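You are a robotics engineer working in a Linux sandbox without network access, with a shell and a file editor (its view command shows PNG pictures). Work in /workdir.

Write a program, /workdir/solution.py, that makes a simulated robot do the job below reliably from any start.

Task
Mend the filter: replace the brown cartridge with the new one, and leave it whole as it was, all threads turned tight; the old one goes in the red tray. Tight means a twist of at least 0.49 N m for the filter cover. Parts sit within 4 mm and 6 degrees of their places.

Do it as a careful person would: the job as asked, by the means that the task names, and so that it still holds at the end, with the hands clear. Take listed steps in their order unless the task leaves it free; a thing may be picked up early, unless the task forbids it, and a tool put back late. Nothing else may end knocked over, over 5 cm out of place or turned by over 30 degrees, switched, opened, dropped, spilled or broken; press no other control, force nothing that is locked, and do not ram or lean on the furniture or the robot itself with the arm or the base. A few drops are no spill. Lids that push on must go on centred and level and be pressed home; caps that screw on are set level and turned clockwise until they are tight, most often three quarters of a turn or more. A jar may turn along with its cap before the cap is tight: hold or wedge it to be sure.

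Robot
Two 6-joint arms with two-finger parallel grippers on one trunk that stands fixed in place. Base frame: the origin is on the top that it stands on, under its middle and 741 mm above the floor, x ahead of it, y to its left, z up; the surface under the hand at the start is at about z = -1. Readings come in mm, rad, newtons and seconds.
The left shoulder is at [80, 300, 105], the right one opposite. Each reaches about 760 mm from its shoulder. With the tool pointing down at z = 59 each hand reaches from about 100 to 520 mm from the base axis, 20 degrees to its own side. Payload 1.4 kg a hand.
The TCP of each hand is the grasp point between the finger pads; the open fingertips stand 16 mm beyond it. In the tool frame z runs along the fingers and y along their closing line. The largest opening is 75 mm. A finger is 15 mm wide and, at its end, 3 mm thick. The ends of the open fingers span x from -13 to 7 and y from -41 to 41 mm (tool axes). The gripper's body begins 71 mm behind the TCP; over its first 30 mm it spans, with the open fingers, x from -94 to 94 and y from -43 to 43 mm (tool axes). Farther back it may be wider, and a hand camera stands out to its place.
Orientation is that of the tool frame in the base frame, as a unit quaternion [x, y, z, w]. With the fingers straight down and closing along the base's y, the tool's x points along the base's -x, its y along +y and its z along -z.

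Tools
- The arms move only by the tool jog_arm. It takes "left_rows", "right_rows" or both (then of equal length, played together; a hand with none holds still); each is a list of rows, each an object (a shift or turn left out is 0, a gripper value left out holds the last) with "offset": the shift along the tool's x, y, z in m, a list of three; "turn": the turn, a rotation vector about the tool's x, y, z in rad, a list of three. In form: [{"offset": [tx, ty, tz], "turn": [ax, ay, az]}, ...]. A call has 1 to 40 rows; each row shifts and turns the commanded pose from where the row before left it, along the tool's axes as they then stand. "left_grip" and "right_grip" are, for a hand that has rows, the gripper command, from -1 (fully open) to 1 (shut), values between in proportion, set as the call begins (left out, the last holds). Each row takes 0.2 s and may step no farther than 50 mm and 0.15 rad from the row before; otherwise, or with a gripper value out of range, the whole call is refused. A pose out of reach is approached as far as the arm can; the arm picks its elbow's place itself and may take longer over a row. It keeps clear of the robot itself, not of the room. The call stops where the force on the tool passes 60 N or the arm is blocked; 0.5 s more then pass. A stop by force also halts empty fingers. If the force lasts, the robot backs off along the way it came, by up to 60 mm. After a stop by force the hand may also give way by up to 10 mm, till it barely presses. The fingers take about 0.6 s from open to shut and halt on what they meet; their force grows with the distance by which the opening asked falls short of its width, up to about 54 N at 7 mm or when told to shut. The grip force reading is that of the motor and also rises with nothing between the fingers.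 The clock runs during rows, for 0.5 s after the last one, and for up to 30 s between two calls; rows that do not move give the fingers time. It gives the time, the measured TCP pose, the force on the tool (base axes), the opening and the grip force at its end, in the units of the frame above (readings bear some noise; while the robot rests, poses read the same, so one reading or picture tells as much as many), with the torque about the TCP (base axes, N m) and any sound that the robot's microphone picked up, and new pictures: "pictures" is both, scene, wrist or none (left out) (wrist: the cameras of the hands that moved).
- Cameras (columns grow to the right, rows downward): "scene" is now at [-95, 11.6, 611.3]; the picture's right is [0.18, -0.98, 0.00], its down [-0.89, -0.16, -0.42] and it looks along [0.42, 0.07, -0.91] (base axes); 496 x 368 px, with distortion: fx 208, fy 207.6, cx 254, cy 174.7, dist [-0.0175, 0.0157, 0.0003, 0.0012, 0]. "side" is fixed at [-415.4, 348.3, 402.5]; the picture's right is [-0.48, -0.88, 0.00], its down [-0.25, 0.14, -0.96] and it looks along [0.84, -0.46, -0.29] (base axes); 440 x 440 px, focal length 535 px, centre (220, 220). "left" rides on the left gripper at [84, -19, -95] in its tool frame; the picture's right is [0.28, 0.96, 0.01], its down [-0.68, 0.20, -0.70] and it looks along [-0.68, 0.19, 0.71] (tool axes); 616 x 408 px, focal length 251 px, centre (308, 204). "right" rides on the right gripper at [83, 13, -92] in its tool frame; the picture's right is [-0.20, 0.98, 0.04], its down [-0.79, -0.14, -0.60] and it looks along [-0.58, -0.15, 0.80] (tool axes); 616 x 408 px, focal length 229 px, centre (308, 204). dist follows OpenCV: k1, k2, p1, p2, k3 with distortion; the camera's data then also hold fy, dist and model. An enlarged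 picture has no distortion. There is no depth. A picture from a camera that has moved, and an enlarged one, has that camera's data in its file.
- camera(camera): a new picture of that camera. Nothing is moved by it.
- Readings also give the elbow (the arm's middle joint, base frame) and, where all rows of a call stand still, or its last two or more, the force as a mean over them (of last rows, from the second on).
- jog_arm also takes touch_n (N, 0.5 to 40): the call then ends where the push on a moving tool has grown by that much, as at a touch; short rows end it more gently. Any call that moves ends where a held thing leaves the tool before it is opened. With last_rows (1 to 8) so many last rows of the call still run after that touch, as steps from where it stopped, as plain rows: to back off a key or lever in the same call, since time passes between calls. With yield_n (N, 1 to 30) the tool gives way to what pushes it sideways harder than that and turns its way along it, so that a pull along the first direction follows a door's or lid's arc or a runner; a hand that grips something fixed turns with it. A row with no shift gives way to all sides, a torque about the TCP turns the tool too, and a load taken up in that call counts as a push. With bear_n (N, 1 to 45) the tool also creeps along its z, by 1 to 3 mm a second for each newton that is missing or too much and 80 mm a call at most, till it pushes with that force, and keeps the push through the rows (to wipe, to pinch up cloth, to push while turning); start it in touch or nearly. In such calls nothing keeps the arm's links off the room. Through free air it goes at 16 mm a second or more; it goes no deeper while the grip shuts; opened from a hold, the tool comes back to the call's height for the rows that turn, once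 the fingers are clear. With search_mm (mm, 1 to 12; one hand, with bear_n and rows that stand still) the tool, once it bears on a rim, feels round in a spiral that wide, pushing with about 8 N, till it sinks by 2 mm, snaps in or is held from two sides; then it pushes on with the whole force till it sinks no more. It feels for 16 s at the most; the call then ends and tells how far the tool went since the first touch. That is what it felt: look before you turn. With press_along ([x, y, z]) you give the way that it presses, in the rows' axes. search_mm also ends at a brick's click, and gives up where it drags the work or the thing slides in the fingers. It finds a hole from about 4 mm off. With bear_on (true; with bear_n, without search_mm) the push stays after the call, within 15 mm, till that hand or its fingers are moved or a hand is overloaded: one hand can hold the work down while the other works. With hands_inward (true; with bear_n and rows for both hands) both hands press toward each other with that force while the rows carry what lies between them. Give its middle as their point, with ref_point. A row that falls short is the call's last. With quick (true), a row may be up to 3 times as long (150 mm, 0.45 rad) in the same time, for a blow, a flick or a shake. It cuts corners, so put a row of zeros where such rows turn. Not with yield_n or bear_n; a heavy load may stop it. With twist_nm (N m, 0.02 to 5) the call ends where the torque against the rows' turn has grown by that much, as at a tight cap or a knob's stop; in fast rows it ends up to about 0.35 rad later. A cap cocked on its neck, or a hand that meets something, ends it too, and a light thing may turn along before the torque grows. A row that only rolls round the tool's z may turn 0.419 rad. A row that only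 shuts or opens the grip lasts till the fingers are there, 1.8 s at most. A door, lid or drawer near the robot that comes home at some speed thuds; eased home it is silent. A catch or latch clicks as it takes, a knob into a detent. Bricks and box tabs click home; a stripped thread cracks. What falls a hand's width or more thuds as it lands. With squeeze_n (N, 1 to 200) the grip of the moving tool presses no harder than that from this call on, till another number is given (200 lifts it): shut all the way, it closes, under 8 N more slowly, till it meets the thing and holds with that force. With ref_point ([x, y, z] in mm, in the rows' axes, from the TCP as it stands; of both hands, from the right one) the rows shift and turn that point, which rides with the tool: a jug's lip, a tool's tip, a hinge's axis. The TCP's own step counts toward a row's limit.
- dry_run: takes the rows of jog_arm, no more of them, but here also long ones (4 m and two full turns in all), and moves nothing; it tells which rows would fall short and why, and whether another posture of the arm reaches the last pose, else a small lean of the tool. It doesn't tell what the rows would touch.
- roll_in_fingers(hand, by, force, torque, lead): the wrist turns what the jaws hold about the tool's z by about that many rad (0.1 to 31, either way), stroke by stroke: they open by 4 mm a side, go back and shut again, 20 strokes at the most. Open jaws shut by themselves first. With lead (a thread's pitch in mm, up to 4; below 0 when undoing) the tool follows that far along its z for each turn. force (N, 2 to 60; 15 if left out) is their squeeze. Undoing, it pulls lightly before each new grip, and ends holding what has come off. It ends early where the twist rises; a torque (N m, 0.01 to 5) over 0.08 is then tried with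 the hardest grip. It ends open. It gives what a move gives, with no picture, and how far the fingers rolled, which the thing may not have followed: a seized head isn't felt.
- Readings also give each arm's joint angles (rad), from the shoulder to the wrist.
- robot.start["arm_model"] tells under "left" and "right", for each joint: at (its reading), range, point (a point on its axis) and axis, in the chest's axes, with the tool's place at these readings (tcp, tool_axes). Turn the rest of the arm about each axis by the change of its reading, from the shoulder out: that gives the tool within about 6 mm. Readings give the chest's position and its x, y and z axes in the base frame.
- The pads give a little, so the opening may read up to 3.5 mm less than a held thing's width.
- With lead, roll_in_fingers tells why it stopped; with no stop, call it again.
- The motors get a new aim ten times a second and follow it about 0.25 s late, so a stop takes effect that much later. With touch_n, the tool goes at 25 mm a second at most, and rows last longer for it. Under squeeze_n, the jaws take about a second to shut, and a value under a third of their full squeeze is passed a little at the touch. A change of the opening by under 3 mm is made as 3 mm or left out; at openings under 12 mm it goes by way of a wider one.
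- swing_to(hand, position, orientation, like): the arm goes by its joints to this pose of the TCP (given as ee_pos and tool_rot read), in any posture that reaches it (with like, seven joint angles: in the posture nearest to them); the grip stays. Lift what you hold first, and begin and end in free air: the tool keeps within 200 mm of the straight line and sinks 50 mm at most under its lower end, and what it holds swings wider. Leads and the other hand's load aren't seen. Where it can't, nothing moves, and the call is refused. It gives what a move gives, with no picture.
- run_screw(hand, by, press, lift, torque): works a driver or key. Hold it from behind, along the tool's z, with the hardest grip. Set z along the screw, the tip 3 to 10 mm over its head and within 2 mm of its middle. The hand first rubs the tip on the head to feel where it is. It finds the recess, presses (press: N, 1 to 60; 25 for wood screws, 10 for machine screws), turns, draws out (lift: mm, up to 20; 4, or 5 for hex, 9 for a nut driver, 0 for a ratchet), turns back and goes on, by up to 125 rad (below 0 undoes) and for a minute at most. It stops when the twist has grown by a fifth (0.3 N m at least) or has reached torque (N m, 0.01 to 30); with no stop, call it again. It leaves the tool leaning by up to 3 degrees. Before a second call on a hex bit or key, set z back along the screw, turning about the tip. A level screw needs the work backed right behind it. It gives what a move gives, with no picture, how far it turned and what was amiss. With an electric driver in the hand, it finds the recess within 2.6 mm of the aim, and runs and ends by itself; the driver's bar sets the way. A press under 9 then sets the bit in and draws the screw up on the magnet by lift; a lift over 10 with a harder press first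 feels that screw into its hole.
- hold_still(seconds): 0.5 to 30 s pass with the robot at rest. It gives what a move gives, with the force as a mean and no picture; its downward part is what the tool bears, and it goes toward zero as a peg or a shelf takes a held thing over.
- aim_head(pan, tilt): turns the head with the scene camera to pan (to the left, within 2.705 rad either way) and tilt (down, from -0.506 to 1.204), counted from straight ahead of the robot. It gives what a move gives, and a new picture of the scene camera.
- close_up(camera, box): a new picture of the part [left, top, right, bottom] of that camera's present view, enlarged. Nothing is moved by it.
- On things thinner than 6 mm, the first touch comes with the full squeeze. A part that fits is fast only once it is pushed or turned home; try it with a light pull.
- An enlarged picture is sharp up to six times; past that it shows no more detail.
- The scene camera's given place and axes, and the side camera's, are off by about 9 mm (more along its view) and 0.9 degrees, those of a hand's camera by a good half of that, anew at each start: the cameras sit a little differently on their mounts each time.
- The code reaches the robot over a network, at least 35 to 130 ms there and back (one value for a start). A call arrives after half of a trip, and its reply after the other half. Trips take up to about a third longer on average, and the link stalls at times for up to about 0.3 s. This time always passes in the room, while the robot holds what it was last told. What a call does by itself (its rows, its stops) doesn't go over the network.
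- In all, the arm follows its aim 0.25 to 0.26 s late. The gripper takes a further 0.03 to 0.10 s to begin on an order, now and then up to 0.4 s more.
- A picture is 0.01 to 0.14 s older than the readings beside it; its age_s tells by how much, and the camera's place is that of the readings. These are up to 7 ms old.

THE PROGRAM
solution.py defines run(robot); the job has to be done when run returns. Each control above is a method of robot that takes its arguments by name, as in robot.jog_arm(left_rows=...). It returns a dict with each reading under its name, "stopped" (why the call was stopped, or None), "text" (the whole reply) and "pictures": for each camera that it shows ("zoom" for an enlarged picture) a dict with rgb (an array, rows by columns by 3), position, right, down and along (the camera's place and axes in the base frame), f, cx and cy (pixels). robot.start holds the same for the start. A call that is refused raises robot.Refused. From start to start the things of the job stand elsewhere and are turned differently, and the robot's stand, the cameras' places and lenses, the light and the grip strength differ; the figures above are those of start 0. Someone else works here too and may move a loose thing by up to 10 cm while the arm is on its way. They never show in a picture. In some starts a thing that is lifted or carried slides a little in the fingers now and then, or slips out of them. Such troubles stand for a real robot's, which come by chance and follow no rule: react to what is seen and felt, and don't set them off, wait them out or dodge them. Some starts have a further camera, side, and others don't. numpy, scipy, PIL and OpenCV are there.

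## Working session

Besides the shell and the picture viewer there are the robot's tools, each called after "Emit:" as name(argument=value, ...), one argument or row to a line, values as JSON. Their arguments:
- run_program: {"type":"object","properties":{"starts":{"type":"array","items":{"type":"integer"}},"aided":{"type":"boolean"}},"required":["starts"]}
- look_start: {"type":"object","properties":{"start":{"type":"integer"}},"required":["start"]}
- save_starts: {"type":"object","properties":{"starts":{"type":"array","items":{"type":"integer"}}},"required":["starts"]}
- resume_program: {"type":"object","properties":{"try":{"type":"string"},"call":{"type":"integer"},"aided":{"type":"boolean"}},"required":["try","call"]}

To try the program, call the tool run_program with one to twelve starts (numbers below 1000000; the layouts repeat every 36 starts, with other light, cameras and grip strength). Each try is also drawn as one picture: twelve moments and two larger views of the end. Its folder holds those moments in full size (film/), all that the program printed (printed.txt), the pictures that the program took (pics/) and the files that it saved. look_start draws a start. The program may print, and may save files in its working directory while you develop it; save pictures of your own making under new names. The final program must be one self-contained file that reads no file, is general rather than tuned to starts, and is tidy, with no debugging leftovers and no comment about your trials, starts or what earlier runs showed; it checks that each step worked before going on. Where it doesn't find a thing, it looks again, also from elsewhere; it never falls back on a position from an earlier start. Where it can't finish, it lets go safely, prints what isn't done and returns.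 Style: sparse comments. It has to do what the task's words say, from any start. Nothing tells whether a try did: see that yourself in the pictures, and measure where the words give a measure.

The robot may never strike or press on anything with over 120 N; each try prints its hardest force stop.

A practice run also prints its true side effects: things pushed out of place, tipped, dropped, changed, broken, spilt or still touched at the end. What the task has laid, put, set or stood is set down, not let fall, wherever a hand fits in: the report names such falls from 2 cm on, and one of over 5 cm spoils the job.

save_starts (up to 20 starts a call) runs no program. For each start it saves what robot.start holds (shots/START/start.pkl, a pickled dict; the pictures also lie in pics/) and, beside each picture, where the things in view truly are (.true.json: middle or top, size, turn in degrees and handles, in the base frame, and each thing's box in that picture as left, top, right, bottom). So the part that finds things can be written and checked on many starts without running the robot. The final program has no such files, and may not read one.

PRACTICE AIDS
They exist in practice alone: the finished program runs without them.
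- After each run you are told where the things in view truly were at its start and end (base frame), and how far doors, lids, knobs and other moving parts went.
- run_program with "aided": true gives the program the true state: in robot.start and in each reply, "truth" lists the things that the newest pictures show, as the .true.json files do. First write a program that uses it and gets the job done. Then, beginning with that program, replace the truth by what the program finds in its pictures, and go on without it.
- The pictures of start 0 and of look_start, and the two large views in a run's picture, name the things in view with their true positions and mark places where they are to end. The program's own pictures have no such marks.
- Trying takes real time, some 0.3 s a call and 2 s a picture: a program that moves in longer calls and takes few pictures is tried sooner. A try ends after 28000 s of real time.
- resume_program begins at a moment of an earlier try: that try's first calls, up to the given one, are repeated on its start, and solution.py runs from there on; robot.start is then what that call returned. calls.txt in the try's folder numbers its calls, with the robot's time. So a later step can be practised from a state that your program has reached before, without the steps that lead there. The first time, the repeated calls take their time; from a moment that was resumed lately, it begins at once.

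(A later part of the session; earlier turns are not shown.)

```bash
cd /workdir && cat src/b_vision.py src/d_survey.py
```

```text
# ---------------------------------------------------------------- matching solids to pictures

def squash(x):
    return 0.5 + 0.5 * np.tanh(x)


def camera_pose(picture):
    return Pose(picture["position"], rot(rotvec(np.column_stack([picture[k] for k in ("right", "down", "along")]))))


class View:
    """An undistorted picture, its camera, and how well each pixel matches each paint."""

    def __init__(self, name, picture, grey=None):
        rgb = np.asarray(picture["rgb"])
        self.name, self.size = name, np.array(rgb.shape[1::-1])
        self.pose = self.told = camera_pose(picture)
        self.f, self.centre = float(picture["f"]), np.array([picture["cx"], picture["cy"]], float) - 0.5
        if picture.get("dist") is not None:
            ideal = np.array([[self.f, 0, self.centre[0]], [0, self.f, self.centre[1]], [0, 0, 1]])
            real = ideal.copy()
            real[1, 1] = picture.get("fy", self.f)
            maps = cv2.initUndistortRectifyMap(real, np.array(picture["dist"], float), None, ideal, rgb.shape[1::-1], cv2.CV_32FC1)
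            rgb = cv2.remap(rgb, *maps, cv2.INTER_LINEAR, borderMode=cv2.BORDER_REPLICATE)
        self.rgb = cv2.GaussianBlur(rgb.astype(np.float32), (0, 0), 0.7) + 4
        self.robot_depth = np.full(rgb.shape[:2], 5000, np.float32)
        self.fingers, self.play = [], np.zeros(6)
        self.grey = self.table_colour() if grey is None else grey
        self.maps = self.classify()

    def table_colour(self):
        uv = self.project(grid(range(20, 480, 8), range(-480, 480, 8), [0]))
        colours = self.sample(self.rgb, uv[self.inside(uv)])
        tint = colours.max(axis=1) / colours.min(axis=1)
        colours = colours[tint <= max(1.45, np.percentile(tint, 25))]
        return np.median(colours / colours.mean(axis=1, keepdims=True), axis=0) * np.median(colours)

    def classify(self):
        r, g, b = np.log(self.rgb / self.grey).transpose(2, 0, 1)
        light = np.log(self.rgb.mean(axis=2) / self.grey.mean())
        tint = squash((np.hypot(r - g, g - b) - 0.22) / 0.07)
        hue, glare = np.arctan2(r - g, g - b), squash((self.rgb[..., 0] - 235) / 15)
        return {
            "light": light,
            "tint": tint,
            "blue": squash((b - r - 0.32) / 0.2),
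            "yellow": squash((g - b - 0.2 + 0.15 * glare) / 0.1) * squash((0.36 + 0.5 * glare - np.abs(hue - 0.3)) / 0.12),
            "brown": squash((r - g - 0.14) / 0.08) * squash((0.56 - (r - g)) / 0.12) * squash((0.42 - np.abs(hue - 0.95)) / 0.15),
            "red": squash((r - g - 0.22) / 0.12) * squash((hue - 0.8) / 0.2),
            "white": (light - 0.6 * tint) / 0.25,
            "dark": (-light - 0.4 * tint) / 0.5,
        }

    def project(self, points):
        local = (points - self.pose.p) @ self.pose.R
        return self.centre + self.f * local[..., :2] / np.maximum(local[..., 2:], 1.0)

    def depth(self, points):
        return np.maximum((points - self.pose.p) @ self.pose.axis, 1.0)

    def scale(self, points):
        return self.f / self.depth(points)

    def inside(self, uv, border=3):
        return np.all((uv >= border) & (uv <= self.size - 1 - border), axis=-1)

    def shows(self, points):
        uv = self.project(points)
        return self.inside(uv) & (self.depth(points) < self.sample(self.robot_depth, uv))

    @staticmethod
    def sample(image, uv):
        if uv.size == 0:
            return np.zeros(uv.shape[:-1] + image.shape[2:], np.float32)
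        places = uv.reshape(-1, uv.shape[-2], 2).astype(np.float32)
        return cv2.remap(image, places, None, cv2.INTER_LINEAR, borderMode=cv2.BORDER_REPLICATE).reshape(uv.shape[:-1] + image.shape[2:])

    def mask(self, balls):
        depth = self.depth(balls[:, :3])
        for k in np.argsort(-depth)[:np.sum(depth > 60)]:
            centre = np.round(self.project(balls[k, :3])).astype(int).tolist()
            cv2.circle(self.robot_depth, centre, int(self.f * balls[k, 3] / depth[k]) + 1, depth[k], -1)


class Lathe:
    """A solid of revolution. The profile (r, z) runs out along the bottom, up, and in along the top.

    bore: the corners that show as the rim of a dark hole.
    """

    def __init__(self, profile, paint, bore=()):
        self.profile, self.paint, self.bore = np.array(profile, float), paint, bore
        self.step = np.roll(self.profile, -1, axis=0) - self.profile
        self.normal = unit(self.step[:, ::-1] * [1, -1])

    def raised(self, height):
        return Lathe(self.profile + [0, height], self.paint, self.bore)

    def contour(self, eye, gap):
        """Yields points, tangents and outward directions of the outline seen from eye."""
        def spin(rz, phi):
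            return np.stack(np.broadcast_arrays(rz[..., 0] * np.cos(phi), rz[..., 0] * np.sin(phi), rz[..., 1]), axis=-1)

        radial = np.array([1.0, 0.0])
        for k, (corner, step, normal) in enumerate(zip(self.profile, self.step, self.normal)):
            before = self.normal[k - 1]
            if corner[0] > 0 and before @ step < 0:
                phi = np.linspace(0, 2 * np.pi, int(2 * np.pi * corner[0] / gap) + 4, endpoint=False)
                points, out = spin(corner, phi), spin(before + normal, phi)
                facing = [dot(spin(n, phi), eye - points) > 0 for n in (before, normal)]
                keep = facing[0] != facing[1]
                if k in self.bore:
                    keep, out = facing[int(abs(normal[1]) > abs(before[1]))], spin(-radial, phi)
                yield points[keep], spin(radial, phi + np.pi / 2)[keep], out[keep]
            if normal[0] > 0.05:
                cos = (corner[0] - normal[1] * (eye[2] - corner[1]) / normal[0]) / (norm(eye[:2]) + 1e-9)
                if abs(cos) < 1:
                    n = int(norm(step) / gap) + 1
                    along = corner + np.outer((np.arange(n) + 0.5) / n, step)
                    for side in (-1, 1):
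                        phi = np.full(n, bearing(eye) + side * np.arccos(cos))
                        yield spin(along, phi), spin(unit(step), phi), spin(normal, phi)

    def hits(self, points, rays, near, far):
        """Which rays meet the solid at a distance between near and far."""
        (nr, nz), level = self.normal.T, dot(self.normal, self.profile)
        pz, dz = level - nz * points[:, 2:], -nz * rays[:, 2:]
        pp, pd, dd = (dot(a[:, :2], b[:, :2])[:, None] for a, b in ((points, points), (points, rays), (rays, rays)))
        a, b, c = nr ** 2 * dd - dz ** 2, nr ** 2 * pd - pz * dz, nr ** 2 * pp - pz ** 2
        a = np.where(np.abs(a) < 1e-12, 1e-12, a)
        square = np.where(np.abs(nr) < 1e-6, 0, b * b - a * c)
        met = np.zeros(len(points), bool)
        for sign in (-1, 1):
            t = (-b + sign * np.sqrt(np.maximum(square, 0))) / a
            radius = np.sqrt(np.maximum(pp + 2 * t * pd + t * t * dd, 0))
            rz = np.stack([radius, points[:, 2:] + t * rays[:, 2:]], axis=-1) - self.profile
            share = dot(rz, self.step) / dot(self.step, self.step)
            on = (square >= 0) & (share >= 0) & (share <= 1) & (np.abs(dot(rz, self.normal)) < 0.01)
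            met |= np.any(on & (t > near) & (t < np.reshape(far, (-1, 1))), axis=1)
        return met


class Hull:
    """A convex solid, grown by a rounding radius."""

    def __init__(self, corners, paint, radius=0.0):
        self.corners, self.paint, self.radius = np.array(corners, float), paint, radius
        hull = ConvexHull(self.corners)
        self.planes = hull.equations
        self.edges = np.array([(*np.delete(face, i), k, other) for k, face in enumerate(hull.simplices)
                               for i, other in enumerate(hull.neighbors[k]) if k < other])

    def raised(self, height):
        return Hull(self.corners + height * UP, self.paint, self.radius)

    def contour(self, eye, gap):
        facing = self.planes @ np.r_[eye, 1] > self.radius
        i, j, face, other = self.edges[facing[self.edges[:, 2]] != facing[self.edges[:, 3]]].T
        step = self.corners[j] - self.corners[i]
        out = unit(np.cross(step, eye - self.corners[i]))
        out *= np.sign(dot(out, self.planes[face, :3] + self.planes[other, :3]))[:, None]
        for corner, step, out in zip(self.corners[i], step, out):
            n = int(norm(step) / gap) + 1
            points = corner + np.outer((np.arange(n) + 0.5) / n, step) + self.radius * out
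            yield points, np.tile(unit(step), (n, 1)), np.tile(out, (n, 1))

    def hits(self, points, rays, near, far):
        rate = rays @ self.planes[:, :3].T
        rate = np.where(np.abs(rate) < 1e-9, 1e-9, rate)
        t = (0.55 * self.radius - points @ self.planes[:, :3].T - self.planes[:, 3]) / rate
        enter, leave = np.where(rate < 0, t, -np.inf).max(axis=1), np.where(rate > 0, t, np.inf).min(axis=1)
        return np.maximum(enter, near) < np.minimum(leave, far)


class Outline:
    """The outline of some solids at a pose in one view, less what they and other solids hide."""

    def __init__(self, view, solids, pose, others=(), gap=2.0):
        eye = pose.inverse()(view.pose.p)
        pieces = [(*piece, np.full(len(piece[0]), solid.paint)) for solid in solids for piece in solid.contour(eye, gap)]
        points, tangent, out, paint = map(np.concatenate, zip(*pieces))
        points, tangent, out = pose(points), tangent @ pose.R.T, out @ pose.R.T
        sight, far = unit(view.pose.p - points), norm(view.pose.p - points)
        seen, plain = paint != "none", np.zeros(len(points), bool)
        for group, at in [(solids, pose), *others, *((group, view.pose @ at) for group, at in view.fingers)]:
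            local, rays = at.inverse()(points + 0.05 * out), sight @ at.R
            for solid in group:
                seen &= ~solid.hits(local, rays, 0.7, far)
                alike = seen & (paint == solid.paint)
                plain[alike] |= solid.hits(local[alike], -rays[alike], 0.7, 400)
        seen &= ~(plain & (paint == "dark"))
        uv = view.project(points)
        normal = unit(view.project(points + 0.1 * tangent) - uv)[:, ::-1] * [1, -1]
        normal *= np.sign(dot(normal, view.project(points + 0.1 * out) - uv))[:, None]
        self.view, self.points, self.uv, self.normal = view, points[seen], uv[seen], normal[seen]
        self.paint, self.plain = paint[seen], plain[seen]

    def contrast(self, uv, reach):
        """How much the picture on both sides of these spots looks like this outline (up to 1)."""
        maps, score = self.view.maps, np.zeros(uv.shape[:-1], np.float32)
        for paint in np.unique(self.paint):
            k = self.paint == paint
            sides = uv[..., k, :] - reach * self.normal[k], uv[..., k, :] + reach * self.normal[k]
            inner, outer = (View.sample(maps[paint], side) for side in sides)
            if paint == "dark":
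                score[..., k] = np.tanh(inner - outer)
            elif paint == "white":
                step = np.tanh(inner - outer)
                score[..., k] = np.maximum(step, -0.5 * step) * squash(inner + 2.5)
            else:
                shade = np.subtract(*(View.sample(maps["light"], side) for side in sides))
                shade = 0.6 * np.minimum(inner, outer) * np.tanh(np.abs(shade) / 0.2)
                score[..., k] = inner - outer + shade * np.where(self.plain[k], 1, 0.4)
        return score

    def scores(self, shifts, reach_mm):
        if len(self.points) < 10:
            return np.zeros(len(shifts))
        view, points = self.view, self.points + shifts[:, None]
        shown = view.shows(points)
        score = self.contrast(view.project(points), max(1.2, reach_mm * view.scale(self.points.mean(axis=0))))
        return (score * shown).sum(axis=1) / np.maximum(shown.sum(axis=1), 0.75 * len(self.points))

    def edges(self, reach):
        """The distance along each normal to the best edge within reach pixels, and its strength."""
        d = np.arange(-np.ceil(reach) - 0.5, np.ceil(reach) + 1, 0.5)
        line = self.uv + d[:, None, None] * self.normal
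        side = self.normal[:, ::-1] * [1, -1]
        inner, outer = (sum(View.sample(self.view.rgb, line + a * self.normal + s * side) for s in (-1, 0, 1)) for a in (-0.7, 0.7))
        slope, match = norm(outer - inner), self.contrast(line[1:-1], 2)
        low, mid, high = slope[:-2], slope[1:-1], slope[2:]
        worth = (mid > low) * (mid >= high) * match * np.sqrt(mid) * np.exp(-0.7 * (d[1:-1, None] / reach) ** 2)
        best = worth.argmax(axis=0), np.arange(len(self.points))
        low, mid, high = low[best], mid[best], high[best]
        offset = d[1:-1][best[0]] + 0.25 * np.clip((high - low) / (2 * mid - low - high + 1e-6), -1, 1)
        return offset, np.clip(match[best], 0, 1) * (worth[best] > 0)


class Fit:
    """The pose near a guess at which solids match the edges in some views.

    doubt: the standard deviations of the guess: level shift, height, tilt and turn, the last two about the pivot.
    quality is the share of the visible outline that lies on fitting edges, length is that part in mm.
    """

    def __init__(self, views, solids, guess, doubt, pivot, others=()):
        level, height, tilt, turn = np.maximum(doubt, 1e-4)
        spread = np.diag(np.square([level, level, height, tilt, tilt, turn]))
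        spread[3:, 3:] += turn ** 2 * np.outer(guess.axis, guess.axis)
        prior = np.linalg.inv(spread)
        outlines = [Outline(view, solids, guess, others, 5.0) for view in views]
        self.pose = guess.shifted(self.best_shift(outlines, np.minimum(3 * np.array([level, level, height]), 63)))
        self.quality, self.length, self.information = 0.0, 0.0, np.zeros((6, 6))
        reach_mm = 6.0
        for _ in range(16):
            centre = self.pose(pivot)
            rows = [self.measure(Outline(view, solids, self.pose, others), centre, reach_mm) for view in views]
            slopes, offset, weight, agreed = map(np.concatenate, zip(*rows))
            self.quality, self.length = agreed.sum() / max(len(agreed), 30), 2.0 * agreed.sum()
            self.information = (slopes.T * weight) @ slopes
            step = np.linalg.solve(self.information + prior, slopes.T @ (weight * offset) - prior @ guess.step_to(self.pose, pivot))
            self.pose = self.pose.turned(step[3:], centre).shifted(step[:3])
            if norm(step[:3]) + 60 * norm(step[3:]) < 0.2 * reach_mm:
                if reach_mm < 1.5:
                    break
                reach_mm *= 0.6

    @staticmethod
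    def best_shift(outlines, span):
        best, scale = np.zeros(3), span + 1
        for step in (7.0, 3.0):
            shifts = best + grid(*(np.arange(-(s // step), s // step + 1) * step for s in span))
            score = sum(outline.scores(shifts, 0.6 * step) for outline in outlines)
            best, span = shifts[np.argmax(score - 0.04 * norm(shifts / scale) ** 2)], np.minimum(span, 1.3 * step)
        return best

    @staticmethod
    def measure(outline, centre, reach_mm):
        view, points = outline.view, outline.points
        reach = np.clip(reach_mm * view.scale(centre), 2, 20)
        offset, strength = outline.edges(reach)
        slope = np.stack([dot(view.project(points + 0.1 * e) - outline.uv, outline.normal) / 0.1 for e in np.eye(3)], axis=1)
        noise = max(0.6, 0.25 * reach)
        weight = np.minimum(strength / 0.5, 1) / (1 + (offset / noise) ** 2) ** 2 / 2.4 ** 2
        rows = np.hstack([slope, np.cross(points - centre, slope)]), offset, weight, (strength > 0.12) & (np.abs(offset) < 2 * noise)
        shown = view.shows(points)
        return [row[shown] for row in rows]


def best_spin(views, solids, pose, others=()):
    spun = pose @ Pose(R=about(UP, np.arange(0, 180, 7.5) * DEG))
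    scores = [sum(Outline(view, solids, one, others, 3.0).scores(np.zeros((1, 3)), 2.5)[0] for view in views) for one in spun]
    return spun[int(np.argmax(scores))]


def candidates(view, solids, rests):
    """Yields the rests, shifted over the table, that match well: best first, and well apart."""
    shifts = grid(np.arange(-37.5, 40, 5), np.arange(-37.5, 40, 5), [0])
    found = []
    for rest in rests:
        for block in grid([120, 360, 600], range(-360, 361, 240), [0]):
            outline = Outline(view, solids, rest.shifted(block), gap=7.0)
            for tile in grid([-80, 0, 80], [-80, 0, 80], [0]):
                found.append((outline.scores(tile + shifts[::3], 8).max(), rest.shifted(block + tile)))
    tiles, found = sorted(found, key=lambda entry: -entry[0])[:60], []
    for _, pose in tiles:
        scores = Outline(view, solids, pose, gap=6.0).scores(shifts, 4)
        found.append((scores.max(), pose.shifted(shifts[scores.argmax()])))
    given = []
    for score, pose in sorted(found, key=lambda entry: -entry[0]):
        if score > 0.1 and all(norm(pose.p - other.p) > 25 for other in given):
            given.append(pose)
            yield pose


# ---------------------------------------------------------------- calibration

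class Survey:
    """A Kalman filter for the place of the filter and the errors of the joint readings and camera mounts."""

    BASE = slice(0, 4)
    JOINTS = {"left": slice(4, 10), "right": slice(10, 16)}
    MOUNT = {"left": slice(16, 22), "right": slice(22, 28), "scene": slice(28, 34)}

    def __init__(self, start):
        self.chains = {hand: Chain(start, hand) for hand in self.JOINTS}
        self.mounts = {hand: tool_reading(start, hand).inverse() @ camera_pose(start["pictures"][hand]) for hand in self.JOINTS}
        joints, mount = np.array([0.8, 0.8, 0.7, 1.6, 1.3, 2.3]) * DEG, [5, 5, 5] + [0.5 * DEG] * 3
        self.scale = np.r_[50, 50, 8, 0.2, joints, joints, mount, mount, 8, 8, 14, [0.8 * DEG] * 3]
        self.state, self.spread = np.zeros(34), np.diag(self.scale ** 2)

    def offsets(self, hand):
        return self.state[self.JOINTS[hand]]

    def base(self, state):
        return Pose(state[:3], about(UP, state[3]))

    def tool(self, view, state):
        chain = self.chains[view.name]
        motors = chain.inverse(view.told @ self.mounts[view.name].inverse())
        return chain.forward(motors - view.play + state[self.JOINTS[view.name]])

    def camera(self, view, state):
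        error = state[self.MOUNT[view.name]]
        told = self.tool(view, state) @ self.mounts[view.name] if view.name in self.mounts else view.told
        return told @ Pose(error[:3], rot(error[3:]))

    def drift(self, hand, travel):
        k = self.JOINTS[hand]
        self.spread[k, k] += np.eye(6) * min(travel, 1.0) * (0.1 * DEG) ** 2

    def linearised(self, view, place, seen, pivot, state):
        def miss(x):
            return seen.step_to(view.pose @ self.camera(view, x).inverse() @ place(x), pivot)

        now = miss(state)
        return now, np.column_stack([(miss(state + step) - now) / step.sum() for step in np.diag(self.scale / 100)])

    def doubt(self, view, place, pivot):
        slopes = self.linearised(view, place, place(self.state), pivot, self.state)[1]
        spread = np.sqrt(np.diag(slopes @ self.spread @ slopes.T))
        return np.array([spread[:2].max(), spread[2], spread[3:5].max(), spread[5]]) + [2, 2, 0.01, 0.01]

    def update(self, view, place, fit, pivot, play=np.zeros(6)):
        """Learns from a fit of something whose pose is place(state), give or take its play."""
        noise = np.diag(np.square(np.r_[0.5, 0.5, 0.5, 0.004, 0.004, 0.004] + play))
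        weight = np.linalg.solve(np.eye(6) + fit.information @ noise, fit.information)
        prior, state = np.linalg.inv(self.spread), self.state
        for _ in range(2):
            miss, slopes = self.linearised(view, place, fit.pose, pivot, state)
            self.spread = np.linalg.inv(prior + slopes.T @ weight @ slopes)
            state = state - self.spread @ (slopes.T @ weight @ miss + prior @ (state - self.state))
        self.state, before = state, view.pose
        view.pose = self.camera(view, state)
        return view.pose @ before.inverse() @ fit.pose
```

```bash
cd /workdir && cat tools/hooks.py tools/build.py tools/dev.py tools/cases.py tools/ed.py tools/lg.sh tools/tr.sh tools/snug.py | cut -c1-220; ls runs | tail -20
```

```text
# ---- development hooks
import pickle, time, traceback, base64, zlib
np.set_printoptions(precision=1, suppress=True, linewidth=220)
NAMES = {'cover': 'filter cover', 'guide plug': 'yellow guide plug', 'old cartridge': 'brown cartridge', 'new cartridge': 'cartridge', 'red tray': 'red tray', 'leaflet': 'leaflet'}
class Dev: T = {}; n = 0; npic = 0; depth = 0; t = 0; job = None; log = None; cases = []; snaps = {}; moves = []; resume = None; exp = None; rel = {}
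def v(x, k=1): return '[' + ' '.join(f'{a:.{k}f}' for a in np.ravel(x)) + ']'
def log(*a): print(f'{Dev.n:4d} {Dev.t:4.0f} ' + ' ' * Dev.depth, *a, file=Dev.log, flush=True)
def true(name):
    t = Dev.T.get(NAMES.get(name))
    return f"T{v(t['centre'], 0)} y{t['yaw']:.0f} t{t['tilt']}" if t else ''
def flat(o):
    d = {}
    for k, x in vars(o).items():
        if isinstance(x, Pose) and k in ('pose', 'grip', 'origin'): d[k] = ('Pose', x.p.copy(), x.R.copy())
        elif isinstance(x, Thing) and k == 'load': d[k] = ('Thing', x.name)
        elif k in ('corners', 'planes', 'middle', 'radius', 'extent', 'rest', 'scale', 'foot'): pass
        elif isinstance(x, (np.ndarray, float, int, bool, np.bool_)) or k == 'greys': d[k] = ('', pickle.loads(pickle.dumps(x)))
    return d
def members(job):
    w = job.world
    return {'job': job, 'world': w, 'survey': w.survey, **{a.hand: a for a in w.arms}, **{t.name: t for t in w.things}}
def restore(job, snap):
    M = members(job)
    for name, d in snap.items():
        for k, (kind, *x) in d.items():
            x = Pose(*x) if kind == 'Pose' else M[x[0]] if kind else x[0]
            if name in M and (not isinstance(x, np.ndarray) or np.shape(getattr(M[name], k, x)) == x.shape): setattr(M[name], k, x)
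class Proxy:
    def __init__(s, robot):
        s.robot = robot; s.start = robot.start; s.Refused = robot.Refused; s.rec = []; s.note(robot.start)
    def note(s, r):
        Dev.t = r.get('time_s', Dev.t)
        held = {NAMES[a.load.name]: a for a in Dev.job.world.arms if a.load} if Dev.job else {}
        for t in r.get('truth', []):
            o = Dev.T.get(t['name'])
            if o and 'centre' in t and norm(np.subtract(t['centre'], o['centre'])) > 4 and t['name'] not in held:
                log('!! MOVED', t['name'], v(o['centre'], 0), '->', v(t['centre'], 0), 'tilt', t['tilt'])
            Dev.T[t['name']] = t
    def __getattr__(s, name):
        def f(**kw):
            if Dev.job: Dev.snaps[Dev.n] = {k: flat(o) for k, o in members(Dev.job).items()}
            try: r = getattr(s.robot, name)(**kw)
            except s.Refused as e:
                log('REFUSED', name, e); raise
            Dev.n += 1; s.note(r)
            for p in r.get('pictures', {}).values(): p['index'] = Dev.npic; Dev.npic += 1
            s.rec.append((name, {k: len(x) if k.endswith('_rows') else x for k, x in kw.items()}, {**r, 'pictures': {c: {k: x for k, x in p.items() if k != 'rgb'} for c, p in r.get('pictures', {}).items()}}))
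            extra = [l for l in r['text'].split('\n') if l and not l.startswith(('left_', 'right_', 'chest', 'head pan', 'time_s', 'left joints', 'right joints', 'stops so far')) and 'times; it has' not in l]
            if extra and name not in ('camera', 'close_up', 'dry_run'): log('TEXT', extra)
            return r
        return f
def hook(cls, name, before=None, after=None):
    f = getattr(cls, name, None)
    if f is None: return
    static = isinstance(cls.__dict__.get(name), staticmethod)
    def g(*a, **k):
        if before: log(name, before(*a, **k)); Dev.depth += 1
        t = time.process_time()
        try: r = f(*a, **k)
        finally: Dev.depth -= bool(before)
        if after:
            x = after(r, *a, **k)
            if x is not None: log(name + '>', x, f'({time.process_time() - t:.0f}s cpu)' if time.process_time() - t > 3 and not before else '')
        return r
    setattr(cls, name, staticmethod(g) if static else g)
def nm(*a, **k): return ' '.join(x.name if isinstance(x, Thing) else x.hand if isinstance(x, Arm) else '' for x in a).strip()
def a_follow(r, arm, way, *a, **k):
    goal = arm.chain.forward(np.atleast_2d(way)[-1]); d = goal.step_to(arm.pose)
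    Dev.moves.append(dict(n=Dev.n, hand=arm.hand, cmd=arm.chain.inverse(arm.command), meas=arm.chain.inverse(tool_reading(arm.link.readings, arm.hand)), drag=arm.drag.copy(), miss=arm.joints - np.atleast_2d(way)[-1],
                          free=(a[1] if len(a) > 1 else k.get('free', True)), load=arm.load.name if arm.load else None, truth=Dev.T.get(NAMES[arm.load.name]) if arm.load else None, force=arm.reading('ft_force'), torque=a
    s = f"{arm.hand[0]}{v(arm.pose.p, 0)} az{bearing(arm.pose.axis) / DEG:.0f} ln{180 - arm.pose.tilt / DEG:.0f} e{v(d[:3])}{norm(d[3:]) / DEG:.1f} F{v(arm.reading('ft_force'), 0)} Tz{arm.reading('torque')[2]} w{arm.widt
    if arm.load: s += f" B{v((arm.pose @ arm.grip)(arm.load.middle), 0)} {true(arm.load.name)}"
    return s
def a_match(r, w, thing, view, guess, doubt, *a, **k):
    f = Dev.fit
    Dev.cases[-1].update(thing=thing.name, ok=r is not None, truth=Dev.T.get(NAMES.get(thing.name)), held=w.holder(thing) is not None)
    if f.length == 0: return None
    d = guess.step_to(f.pose, thing.middle)
    return f"{thing.name} {view.name if isinstance(view, View) else '+'.join(x.name for x in view)} {'ok' if r else 'NO'} q{f.quality:.2f} L{f.length:.0f} d{v(d[:3])}{v(d[3:] / DEG)} at{v(f.pose(thing.middle))} y{f.pose.
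def solid(s): return ('Lathe', s.profile, s.paint, s.bore) if isinstance(s, Lathe) else ('Hull', s.corners, s.paint, s.radius)
def group(g): return [([solid(s) for s in solids], (at.p, at.R)) for solids, at in g]
def a_fit(r, f, views, solids, guess, doubt, pivot, others=()):
    Dev.fit = f
    Dev.cases.append(dict(n=Dev.n, views=[dict(name=x.name, picture=x.meta, grey=x.grey, pose=(x.pose.p, x.pose.R), fingers=group(x.fingers), masks=x.masks) for x in views], solids=group([(solids, guess)]), doubt=doubt, 
                          others=group(others), pose=(f.pose.p, f.pose.R), quality=f.quality, length=f.length, thing=None))
def a_view(r, x, name, picture, *a): x.meta = {k: y for k, y in picture.items() if k != 'rgb'}; x.masks = []
def a_stock(r, job):
    sv = job.world.survey
    return f"base{v(sv.state[:3])} L{v(sv.offsets('left') / DEG)} R{v(sv.offsets('right') / DEG)} {true('cover')}"
hook(View, '__init__', after=a_view); hook(View, 'mask', after=lambda r, x, balls: x.masks.append(balls.astype(np.float32)))
hook(Fit, '__init__', after=a_fit); hook(Arm, 'follow', after=a_follow); hook(World, 'match', after=a_match)
hook(World, 'register_whole', after=lambda r, w, x: f'{x.name} {r} q{Dev.fit.quality:.2f} L{Dev.fit.length}')
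hook(World, 'route', after=lambda r, w, arm, goal: (lambda g: f"{len(r)} legs, least gap {g:.0f}" if g < 15 else None)(min(w.gaps(arm, np.linspace(a, b, 20), loaded=arm.load is not None).min() for a, b in itertools.pairw
hook(Arm, 'fingers', after=lambda r, arm, w, *a, **k: f"{arm.hand[0]} {w:.0f} -> {arm.width} force {arm.reading('grip_force')} at{v(arm.pose.p)}")
hook(Job, 'turn', after=lambda r, j, arm, angle, *a, **k: f"{angle / DEG:.0f} -> {r / DEG:.1f} {true('cover')}")
hook(Job, 'take_stock', before=nm, after=a_stock)
for _n in 'calibrate grasp take put line_up carry unscrew screw_down withdraw review peel give_up'.split(): hook(Job, _n, before=nm)
for _n in 'comes_up descend touch_down engage snug'.split(): hook(Job, _n, before=nm, after=lambda r, *a, **k: r)
def a_peel(r, *a): return 'stayed/came ' + ' '.join(f"{c['quality']:.2f}" for c in Dev.cases[-2:]) + ' ' + true('old cartridge')
hook(Job, 'peel', after=a_peel)
hook(World, 'find', after=lambda r, w, t, *a, **k: None if r else f'{t.name} NOT FOUND {a[:1]} {true(t.name)}')
Trouble.__init__ = lambda s, *a: log('TROUBLE', *a)
def a_job(r, job, robot):
    Dev.job = job
    if Dev.resume:
        restore(job, Dev.resume[1]); job.world.link.readings.update(robot.robot.start)
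        for arm in job.world.arms: arm.in_step = False
        job.world.photo('scene')
hook(Job, '__init__', after=a_job)
_run = run
def run(robot):
    Dev.log = Dev.log or open('log.txt', 'w'); p = Proxy(robot)
    if Dev.resume:
        p.start = Dev.resume[0]; Dev.n = Dev.resume[2]
        for pic in p.start['pictures'].values(): pic['rgb'] = np.full(pic['shape'], 128, np.uint8)
    try:
        if Dev.exp: Dev.exp(Job(p))
        else: _run(p)
    except Exception:
        log(traceback.format_exc()); print('CRASH', traceback.format_exc().splitlines()[-1])
    finally:
        log('END', *[f'| {n} {true(n)}' for n in NAMES])
        start = {**p.start, 'pictures': {c: {**{k: x for k, x in q.items() if k != 'rgb'}, 'shape': np.shape(q['rgb'])} for c, q in p.start['pictures'].items()}}
        pickle.dump(dict(start=start, calls=p.rec, cases=Dev.cases, snaps=Dev.snaps, moves=Dev.moves), open('rec.pkl', 'wb'))
# build.py [final] [exp.py] [RUN:CALL]   (exp.py defines exp(job); RUN:CALL embeds the state for resume_program)
import glob,sys,pickle,base64,zlib
s=''.join(open(f).read() for f in sorted(glob.glob('src/*.py')))
if 'final' not in sys.argv: s+=open('tools/hooks.py').read()
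for f in sys.argv[1:]:
    if f.endswith('.py'):
        t=open(f).read();s+=t+('\nDev.exp = exp\n' if 'def exp(' in t else '')
    if ':' in f:
        run,n=f.split(':');r=pickle.load(open(f'runs/{run}/rec.pkl','rb'))
        s+=f"\nDev.resume = pickle.loads(zlib.decompress(base64.b64decode({base64.b64encode(zlib.compress(pickle.dumps((r['start'],r['snaps'][int(n)],int(n)))))!r})))\n"
open('solution.py','w').write(s);compile(s,'solution.py','exec');print(len(s.splitlines()),'lines')
import pickle,glob,sys,json,time
for f in sorted(glob.glob('src/*.py')): exec(compile(open(f).read(),f,'exec'))
np.set_printoptions(precision=2,suppress=True,linewidth=220)
def load(d):
    r=pickle.load(open(f'runs/{d}/rec.pkl','rb'))
    files=sorted((f for f in glob.glob(f'runs/{d}/pics/*.png') if '/000_' not in f),key=lambda f:int(f.split('/')[-1].split('_')[0]))
    for c in r['cases']:
        c['run']=d
        for x in c['views']: x['file']=files[x['picture']['index']] if x['picture']['index']<len(files) else None
    return r
def ungroup(g): return [([globals()[s[0]](*s[1:]) for s in solids],Pose(*at)) for solids,at in g]
def unview(x):
    v=View(x['name'],{**x['picture'],'rgb':cv2.imread(x['file'])[:,:,::-1]},x['grey']);v.pose=Pose(*x['pose']);v.fingers=ungroup(x['fingers'])
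    for m in x['masks']: v.mask(m.astype(float))
    return v
def refit(c):
    views=[unview(x) for x in c['views']];(solids,guess),=ungroup(c['solids']);others=ungroup(c['others'])
    return Fit(views,solids,guess,c['doubt'],c['pivot'],others),views,solids,others
def shot(st):
    s=pickle.load(open(f'shots/{st}/start.pkl','rb'));T={}
    for f in glob.glob(f'shots/{st}/pics/*.true.json'):
        for t in json.load(open(f))['things']: T[t['name']]=t
    return s,T
SHOTS=sorted(int(p.split('/')[1]) for p in glob.glob('shots/*/start.pkl'))
def truth(r): return {t['name']:t for t in r['truth']}
def tpose(t): return Pose([*t['centre'][:2],t['foot_top_z'][0]],about(UP,t['yaw']*DEG))
def draw(v,items,k=2,flip=False,gain=1.3):
    im=cv2.resize(np.clip(v.rgb*gain,0,255).astype(np.uint8),None,fx=k,fy=k,interpolation=cv2.INTER_CUBIC)
    for i,(solids,pose) in enumerate(items):
        o=Outline(v,solids,pose,[x for j,x in enumerate(items) if j!=i],max(2.0,4/k/v.scale(pose.p)))
        if not len(o.points): continue
        off,st=o.edges(3)
        for uv,a,b,sh in zip(o.uv,off,st,v.shows(o.points)):
            if sh: cv2.circle(im,tuple(np.round(((uv+0.5)*k-0.5)*16).astype(int)),14,(0,255,0) if abs(a)<1.2 and b>0.12 else (255,0,0),-1,cv2.LINE_AA,4)
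    return im[::-1,::-1].copy() if flip else im
def save(ims,cols,name='tmp/a.png'):
    h=max(i.shape[0] for i in ims);w=max(i.shape[1] for i in ims);rows=(len(ims)+cols-1)//cols
    M=np.zeros((h*rows,w*cols,3),np.uint8)
    for k,i in enumerate(ims): M[k//cols*h:k//cols*h+i.shape[0],k%cols*w:k%cols*w+i.shape[1]]=i
    cv2.imwrite(name,M[:,:,::-1])
# cases.py 'glob' 'python condition on c' [n to draw] [max cases]: refit recorded cases, draw the worst
exec(open('tools/dev.py').read())
import collections
C=[c for d in sorted(glob.glob('runs/'+sys.argv[1])) for c in load(d[5:])['cases'] if eval(sys.argv[2],{'c':c,'cam':c['views'][0]['name'],'thing':c['thing'],'ok':c.get('ok'),'held':c.get('held'),'q':c['quality'],'n':c['n
N=int(sys.argv[3]) if len(sys.argv)>3 else 6;MAX=int(sys.argv[4]) if len(sys.argv)>4 else 300
if len(C)>MAX: C=[C[i] for i in np.random.default_rng(0).permutation(len(C))[:MAX]]
Q=collections.defaultdict(list)
for c in C:
    f=refit(c)[0];c['new']=f.quality;Q[(str(c['thing']),'scene' if c['views'][0]['name']=='scene' else 'wrist',bool(c.get('held')))].append((c['quality'],f.quality,norm(Pose(*c['pose']).step_to(f.pose,c['pivot'])[:3])))
for k in sorted(Q): a=np.array(Q[k]);print(k,len(a),'old',np.percentile(a[:,0],[0,10,50]),'new',np.percentile(a[:,1],[0,10,50,100]),'shift',np.percentile(a[:,2],[50,100]))
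ims=[];seen=collections.Counter()
for c in sorted(C,key=lambda c:c['new']*(-1 if 'best' in sys.argv else 1)):
    key=(c['run'],c['thing'],c['views'][0]['name']);seen[key]+=1
    if len(ims)==N or seen[key]>(1 if 'all' not in sys.argv else 99): continue
    f,views,solids,others=refit(c);v=views[-1];o=Outline(v,solids,f.pose,others,2.0)
    if len(o.uv)<5: continue
    uv=np.clip(o.uv,0,v.size);mid=(uv.min(0)+uv.max(0))/2;k=min(380/(np.ptp(uv,axis=0).max()+20),5)
    im=cv2.warpAffine(np.clip(v.rgb*1.2,0,255).astype(np.uint8),np.array([[k,0,200-k*mid[0]],[0,k,200-k*mid[1]]]),(400,400),flags=cv2.INTER_CUBIC)
    reach=np.clip(1.3*v.scale(f.pose(c['pivot'])),2,20);off,st=o.edges(reach)
    for p,a,b,sh in zip(o.uv,off,st,v.shows(o.points)):
        if sh: cv2.circle(im,tuple(np.round(((p-mid)*k+200)*16).astype(int)),14,(0,255,0) if abs(a)<max(1.2,reach/2) and b>0.12 else (255,0,0),-1,cv2.LINE_AA,4)
    if v.name!='scene': im=im[::-1,::-1].copy()
    cv2.putText(im,f"{c['run']} #{c['n']} {v.name} q{f.quality:.2f}",(3,14),0,0.45,(255,255,0));ims.append(im)
if ims: save(ims,3)
def sub(f,a,b):
    import glob
    f=f if '/' in f else glob.glob(f'src/{f}_*.py')[0]
    s=open(f).read();assert s.count(a)==1,(f,a,s.count(a));open(f,'w').write(s.replace(a,b))
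#!/bin/bash
# lg.sh run from to [width] : log lines by call number
awk -v a=$2 -v b=$3 '$1+0>=a && $1+0<=b' runs/$1/log.txt | sed -E 's/ +/ /g; s/\[ /[/g; s/ \]/]/g' | cut -c1-${4:-230}
#!/bin/bash
grep -B${2:-5} -A${4:-0} -m${3:-1} TROUBLE runs/$1/log.txt | sed -E 's/ +/ /g; s/\[ /[/g; s/ \]/]/g' | cut -c1-200
import re,sys,glob
for f in sorted(glob.glob(f'runs/{sys.argv[1]}/log.txt')):
    on=0;o=''
    for l in open(f):
        if re.search(r' snug\s*$',l): on=1;o+='['
        elif 'snug>' in l: on=0;o+=l.split()[-1][0]+'] '
        elif on and (m:=re.search(r'\]([\d.]+) F.*Tz(\S+) w(\d+)',l)): o+=f"{m[2]}/{m[1]}"+(f"w{m[3]}" if int(m[3])>16 else '')+' '
    print(f.split('/')[1],o[-260:])
012_start5
012_start7
012_start8
013_start2
014_start2
015_start1
015_start3
015_start8
016_start8
017_start0
017_start37
017_start39
017_start42
017_start45
017_start47
017_start48
017_start49
017_start51
017_start53
017_start55
```

```bash
cd /workdir && sed -i "s/ snug\\\\s\*\$/ snug( left| right)?\\\\s*\$/" tools/snug.py && grep -n "snug" tools/snug.py | head -3 && python3 tools/snug.py '017*' | cut -c1-300; tools/lg.sh 017_start53 205 240 200
```

```text
5:        if re.search(r' snug\s*$',l): on=1;o+='['
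6:        elif 'snug>' in l: on=0;o+=l.split()[-1][0]+'] '
017_start0 T] 
017_start37 F] F] F] F] F] F] T] 
017_start39 T] 
017_start42 T] 
017_start45 T] 
017_start47 
017_start48 T] 
017_start49 T] 
017_start51 F] T] 
017_start53 
017_start55 T] 
 205 389 match> new cartridge scene ok q0.98 L514 d[-4.8 1.2 -0.2][-0.1 -0.2 -0.1] at[331.1 -111.1 53.5] y-0 t0.9 T[321 -106 55] y44 t0 
 206 389 carry guide plug
 206 389 take guide plug
 206 389 grasp right guide plug
 207 394 follow> r[361 56 221] az45 ln35 e[-0.5 -1.5 -0.3]0.3 F[-4 -7 -6] Tz0.08 w48 
 208 394 match> guide plug right ok q0.91 L230 d[0.6 1.7 -0.7][0.0 -0.4 -0.0] at[382.3 80.4 139.4] y90 t0.4 T[370 84 141] y-90 t0 
 209 396 follow> r[379 79 174] az45 ln35 e[-0.4 0.6 -0.1]0.2 F[0 0 3] Tz-0.02 w48 
 210 396 match> filter right NO q0.10 L6 d[-1.2 0.1 -1.1][0.0 0.0 0.0] at[380.5 78.7 12.5] y89 t0.0 
 210 396 match> guide plug right ok q0.96 L236 d[-0.7 -0.1 -1.2][0.3 -0.1 0.0] at[381.6 80.3 138.2] y90 t0.6 T[370 84 141] y-90 t0 
 211 398 follow> r[380 80 157] az45 ln36 e[1.0 2.3 -0.6]0.5 F[5 7 3] Tz-0.07 w48 
 212 399 follow> r[380 80 157] az45 ln36 e[0.8 2.3 -0.9]0.5 F[4 7 4] Tz0.04 w48 
 213 400 follow> r[379 80 158] az45 ln36 e[0.2 1.9 0.1]0.3 F[-1 0 -3] Tz0.02 w48 
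 214 401 follow> r[380 77 158] az45 ln36 e[1.0 -0.5 -0.1]0.3 F[2 2 -2] Tz-0.05 w48 
 215 404 fingers> r 0 -> 16.6 force 27.1 at[379.6 76.5 157.6] 
 215 404 peel right old cartridge
 216 406 !! MOVED brown cartridge [370 84 75] -> [376 79 78] tilt 9
 216 406 follow> r[392 64 159] az56 ln36 e[8.8 -9.2 -2.8]3.0 F[6 6 3] Tz-0.02 w17 B[392 70 140] T[384 71 144] y-94 t10 
 217 408 !! MOVED brown cartridge [376 79 78] -> [372 81 90] tilt 8
 217 408 follow> r[390 66 170] az57 ln36 e[7.1 -7.1 -1.0]2.5 F[-5 -7 -5] Tz-0.03 w17 B[390 72 151] T[380 74 156] y-93 t10 
 218 410 !! MOVED brown cartridge [372 81 90] -> [368 79 95] tilt 2
 218 410 follow> r[378 73 177] az45 ln35 e[-1.8 -3.0 -2.6]0.7 F[-4 -7 -6] Tz0.02 w17 B[380 77 158] T[369 79 162] y-91 t1 
 220 410 peel> stayed/came 0.67 0.60 T[368 79 95] y-90 t2 
 221 412 !! MOVED brown cartridge [368 79 95] -> [368 81 110] tilt 2
 221 412 follow> r[378 75 192] az45 ln35 e[-1.6 -1.0 -0.8]0.8 F[-5 -9 -7] Tz0.03 w17 B[380 79 172] T[369 81 177] y-92 t1 
 221 412 put right
 222 419 !! MOVED brown cartridge [368 81 110] -> [421 -175 60] tilt 25
 222 419 TROUBLE the right arm fell short: held up
 222 419 withdraw left
 223 420 withdraw right
 225 425 !! MOVED brown cartridge [421 -175 60] -> [383 -209 20] tilt 90
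 225 425 follow> r[298 -301 302] az-0 ln56 e[-1.9 -1.2 2.1]0.7 F[0 0 -4] Tz0.1 w17 B[309 -300 285] T[305 -293 286] y-135 t21 
 225 425 review 
 227 425 match> leaflet scene ok q1.00 L1390 d[0.1 -0.1 -0.1][-0.0 0.0 -0.1] at[607.9 157.3 124.5] y-1 t0.2 T[595 165 125] y-91 t0 
 229 425 match> red tray scene ok q0.95 L632 d[0.1 0.1 -0.1][0.0 0.0 0.0] at[345.2 333.0 8.7] y1 t0.5 T[331 338 10] y-89 t0 
 231 425 match> cover scene ok q0.92 L786 d[0.1 0.0 -0.3][0.0 0.1 -6.7] at[171.8 35.9 72.7] y-59 t0.2 T[161 39 74] y121 t0 
 233 425 match> new cartridge scene ok q0.98 L518 d[-0.0 -0.0 0.0][-0.0 -0.1 0.0] at[331.1 -111.2 53.5] y-0 t1.0 T[321 -106 55] y44 t0 
 234 425 carry guide plug
 234 425 put right
 235 429 follow> r[323 -321 56] az-16 ln35 e[-2.7 -1.1 -0.6]0.5 F[0 -0 3] Tz0.11 w17 B[327 -321 36] T[332 -313 41] y-152 t2 
 235 429 line_up right
 236 429 match> guide plug right ok q1.00 L200 d[-0.5 -1.3 2.2][1.0 -0.2 -0.0] at[326.8 -322.5 38.6] y30 t0.7 T[332 -313 41] y-152 t2 
 237 431 follow> r[326 -319 42] az-16 ln35 e[-0.9 -0.5 -0.4]0.4 F[-0 -1 3] Tz0.07 w17 B[329 -320 25] T[335 -311 27] y-152 t2 
 237 431 descend right
 238 432 follow> r[326 -318 34] az-16 ln35 e[-0.3 0.2 0.1]0.3 F[-1 -1 3] Tz0.11 w17 B[330 -320 17] T[335 -310 19] y-151 t1 
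 238 432 descend> True 
 238 432 touch_down right
 239 434 follow> r[327 -318 21] az-16 ln35 e[0.1 0.2 0.6]0.2 F[-1 -1 5] Tz0.09 w17 B[330 -320 4] T[336 -310 6] y-151 t1 
 240 435 follow> r[327 -319 21] az-16 ln35 e[0.9 0.0 3.4]0.4 F[-3 -0 8] Tz0.01 w17 B[331 -320 4] T[337 -311 6] y-151 t1 
 240 435 touch_down> True 
```

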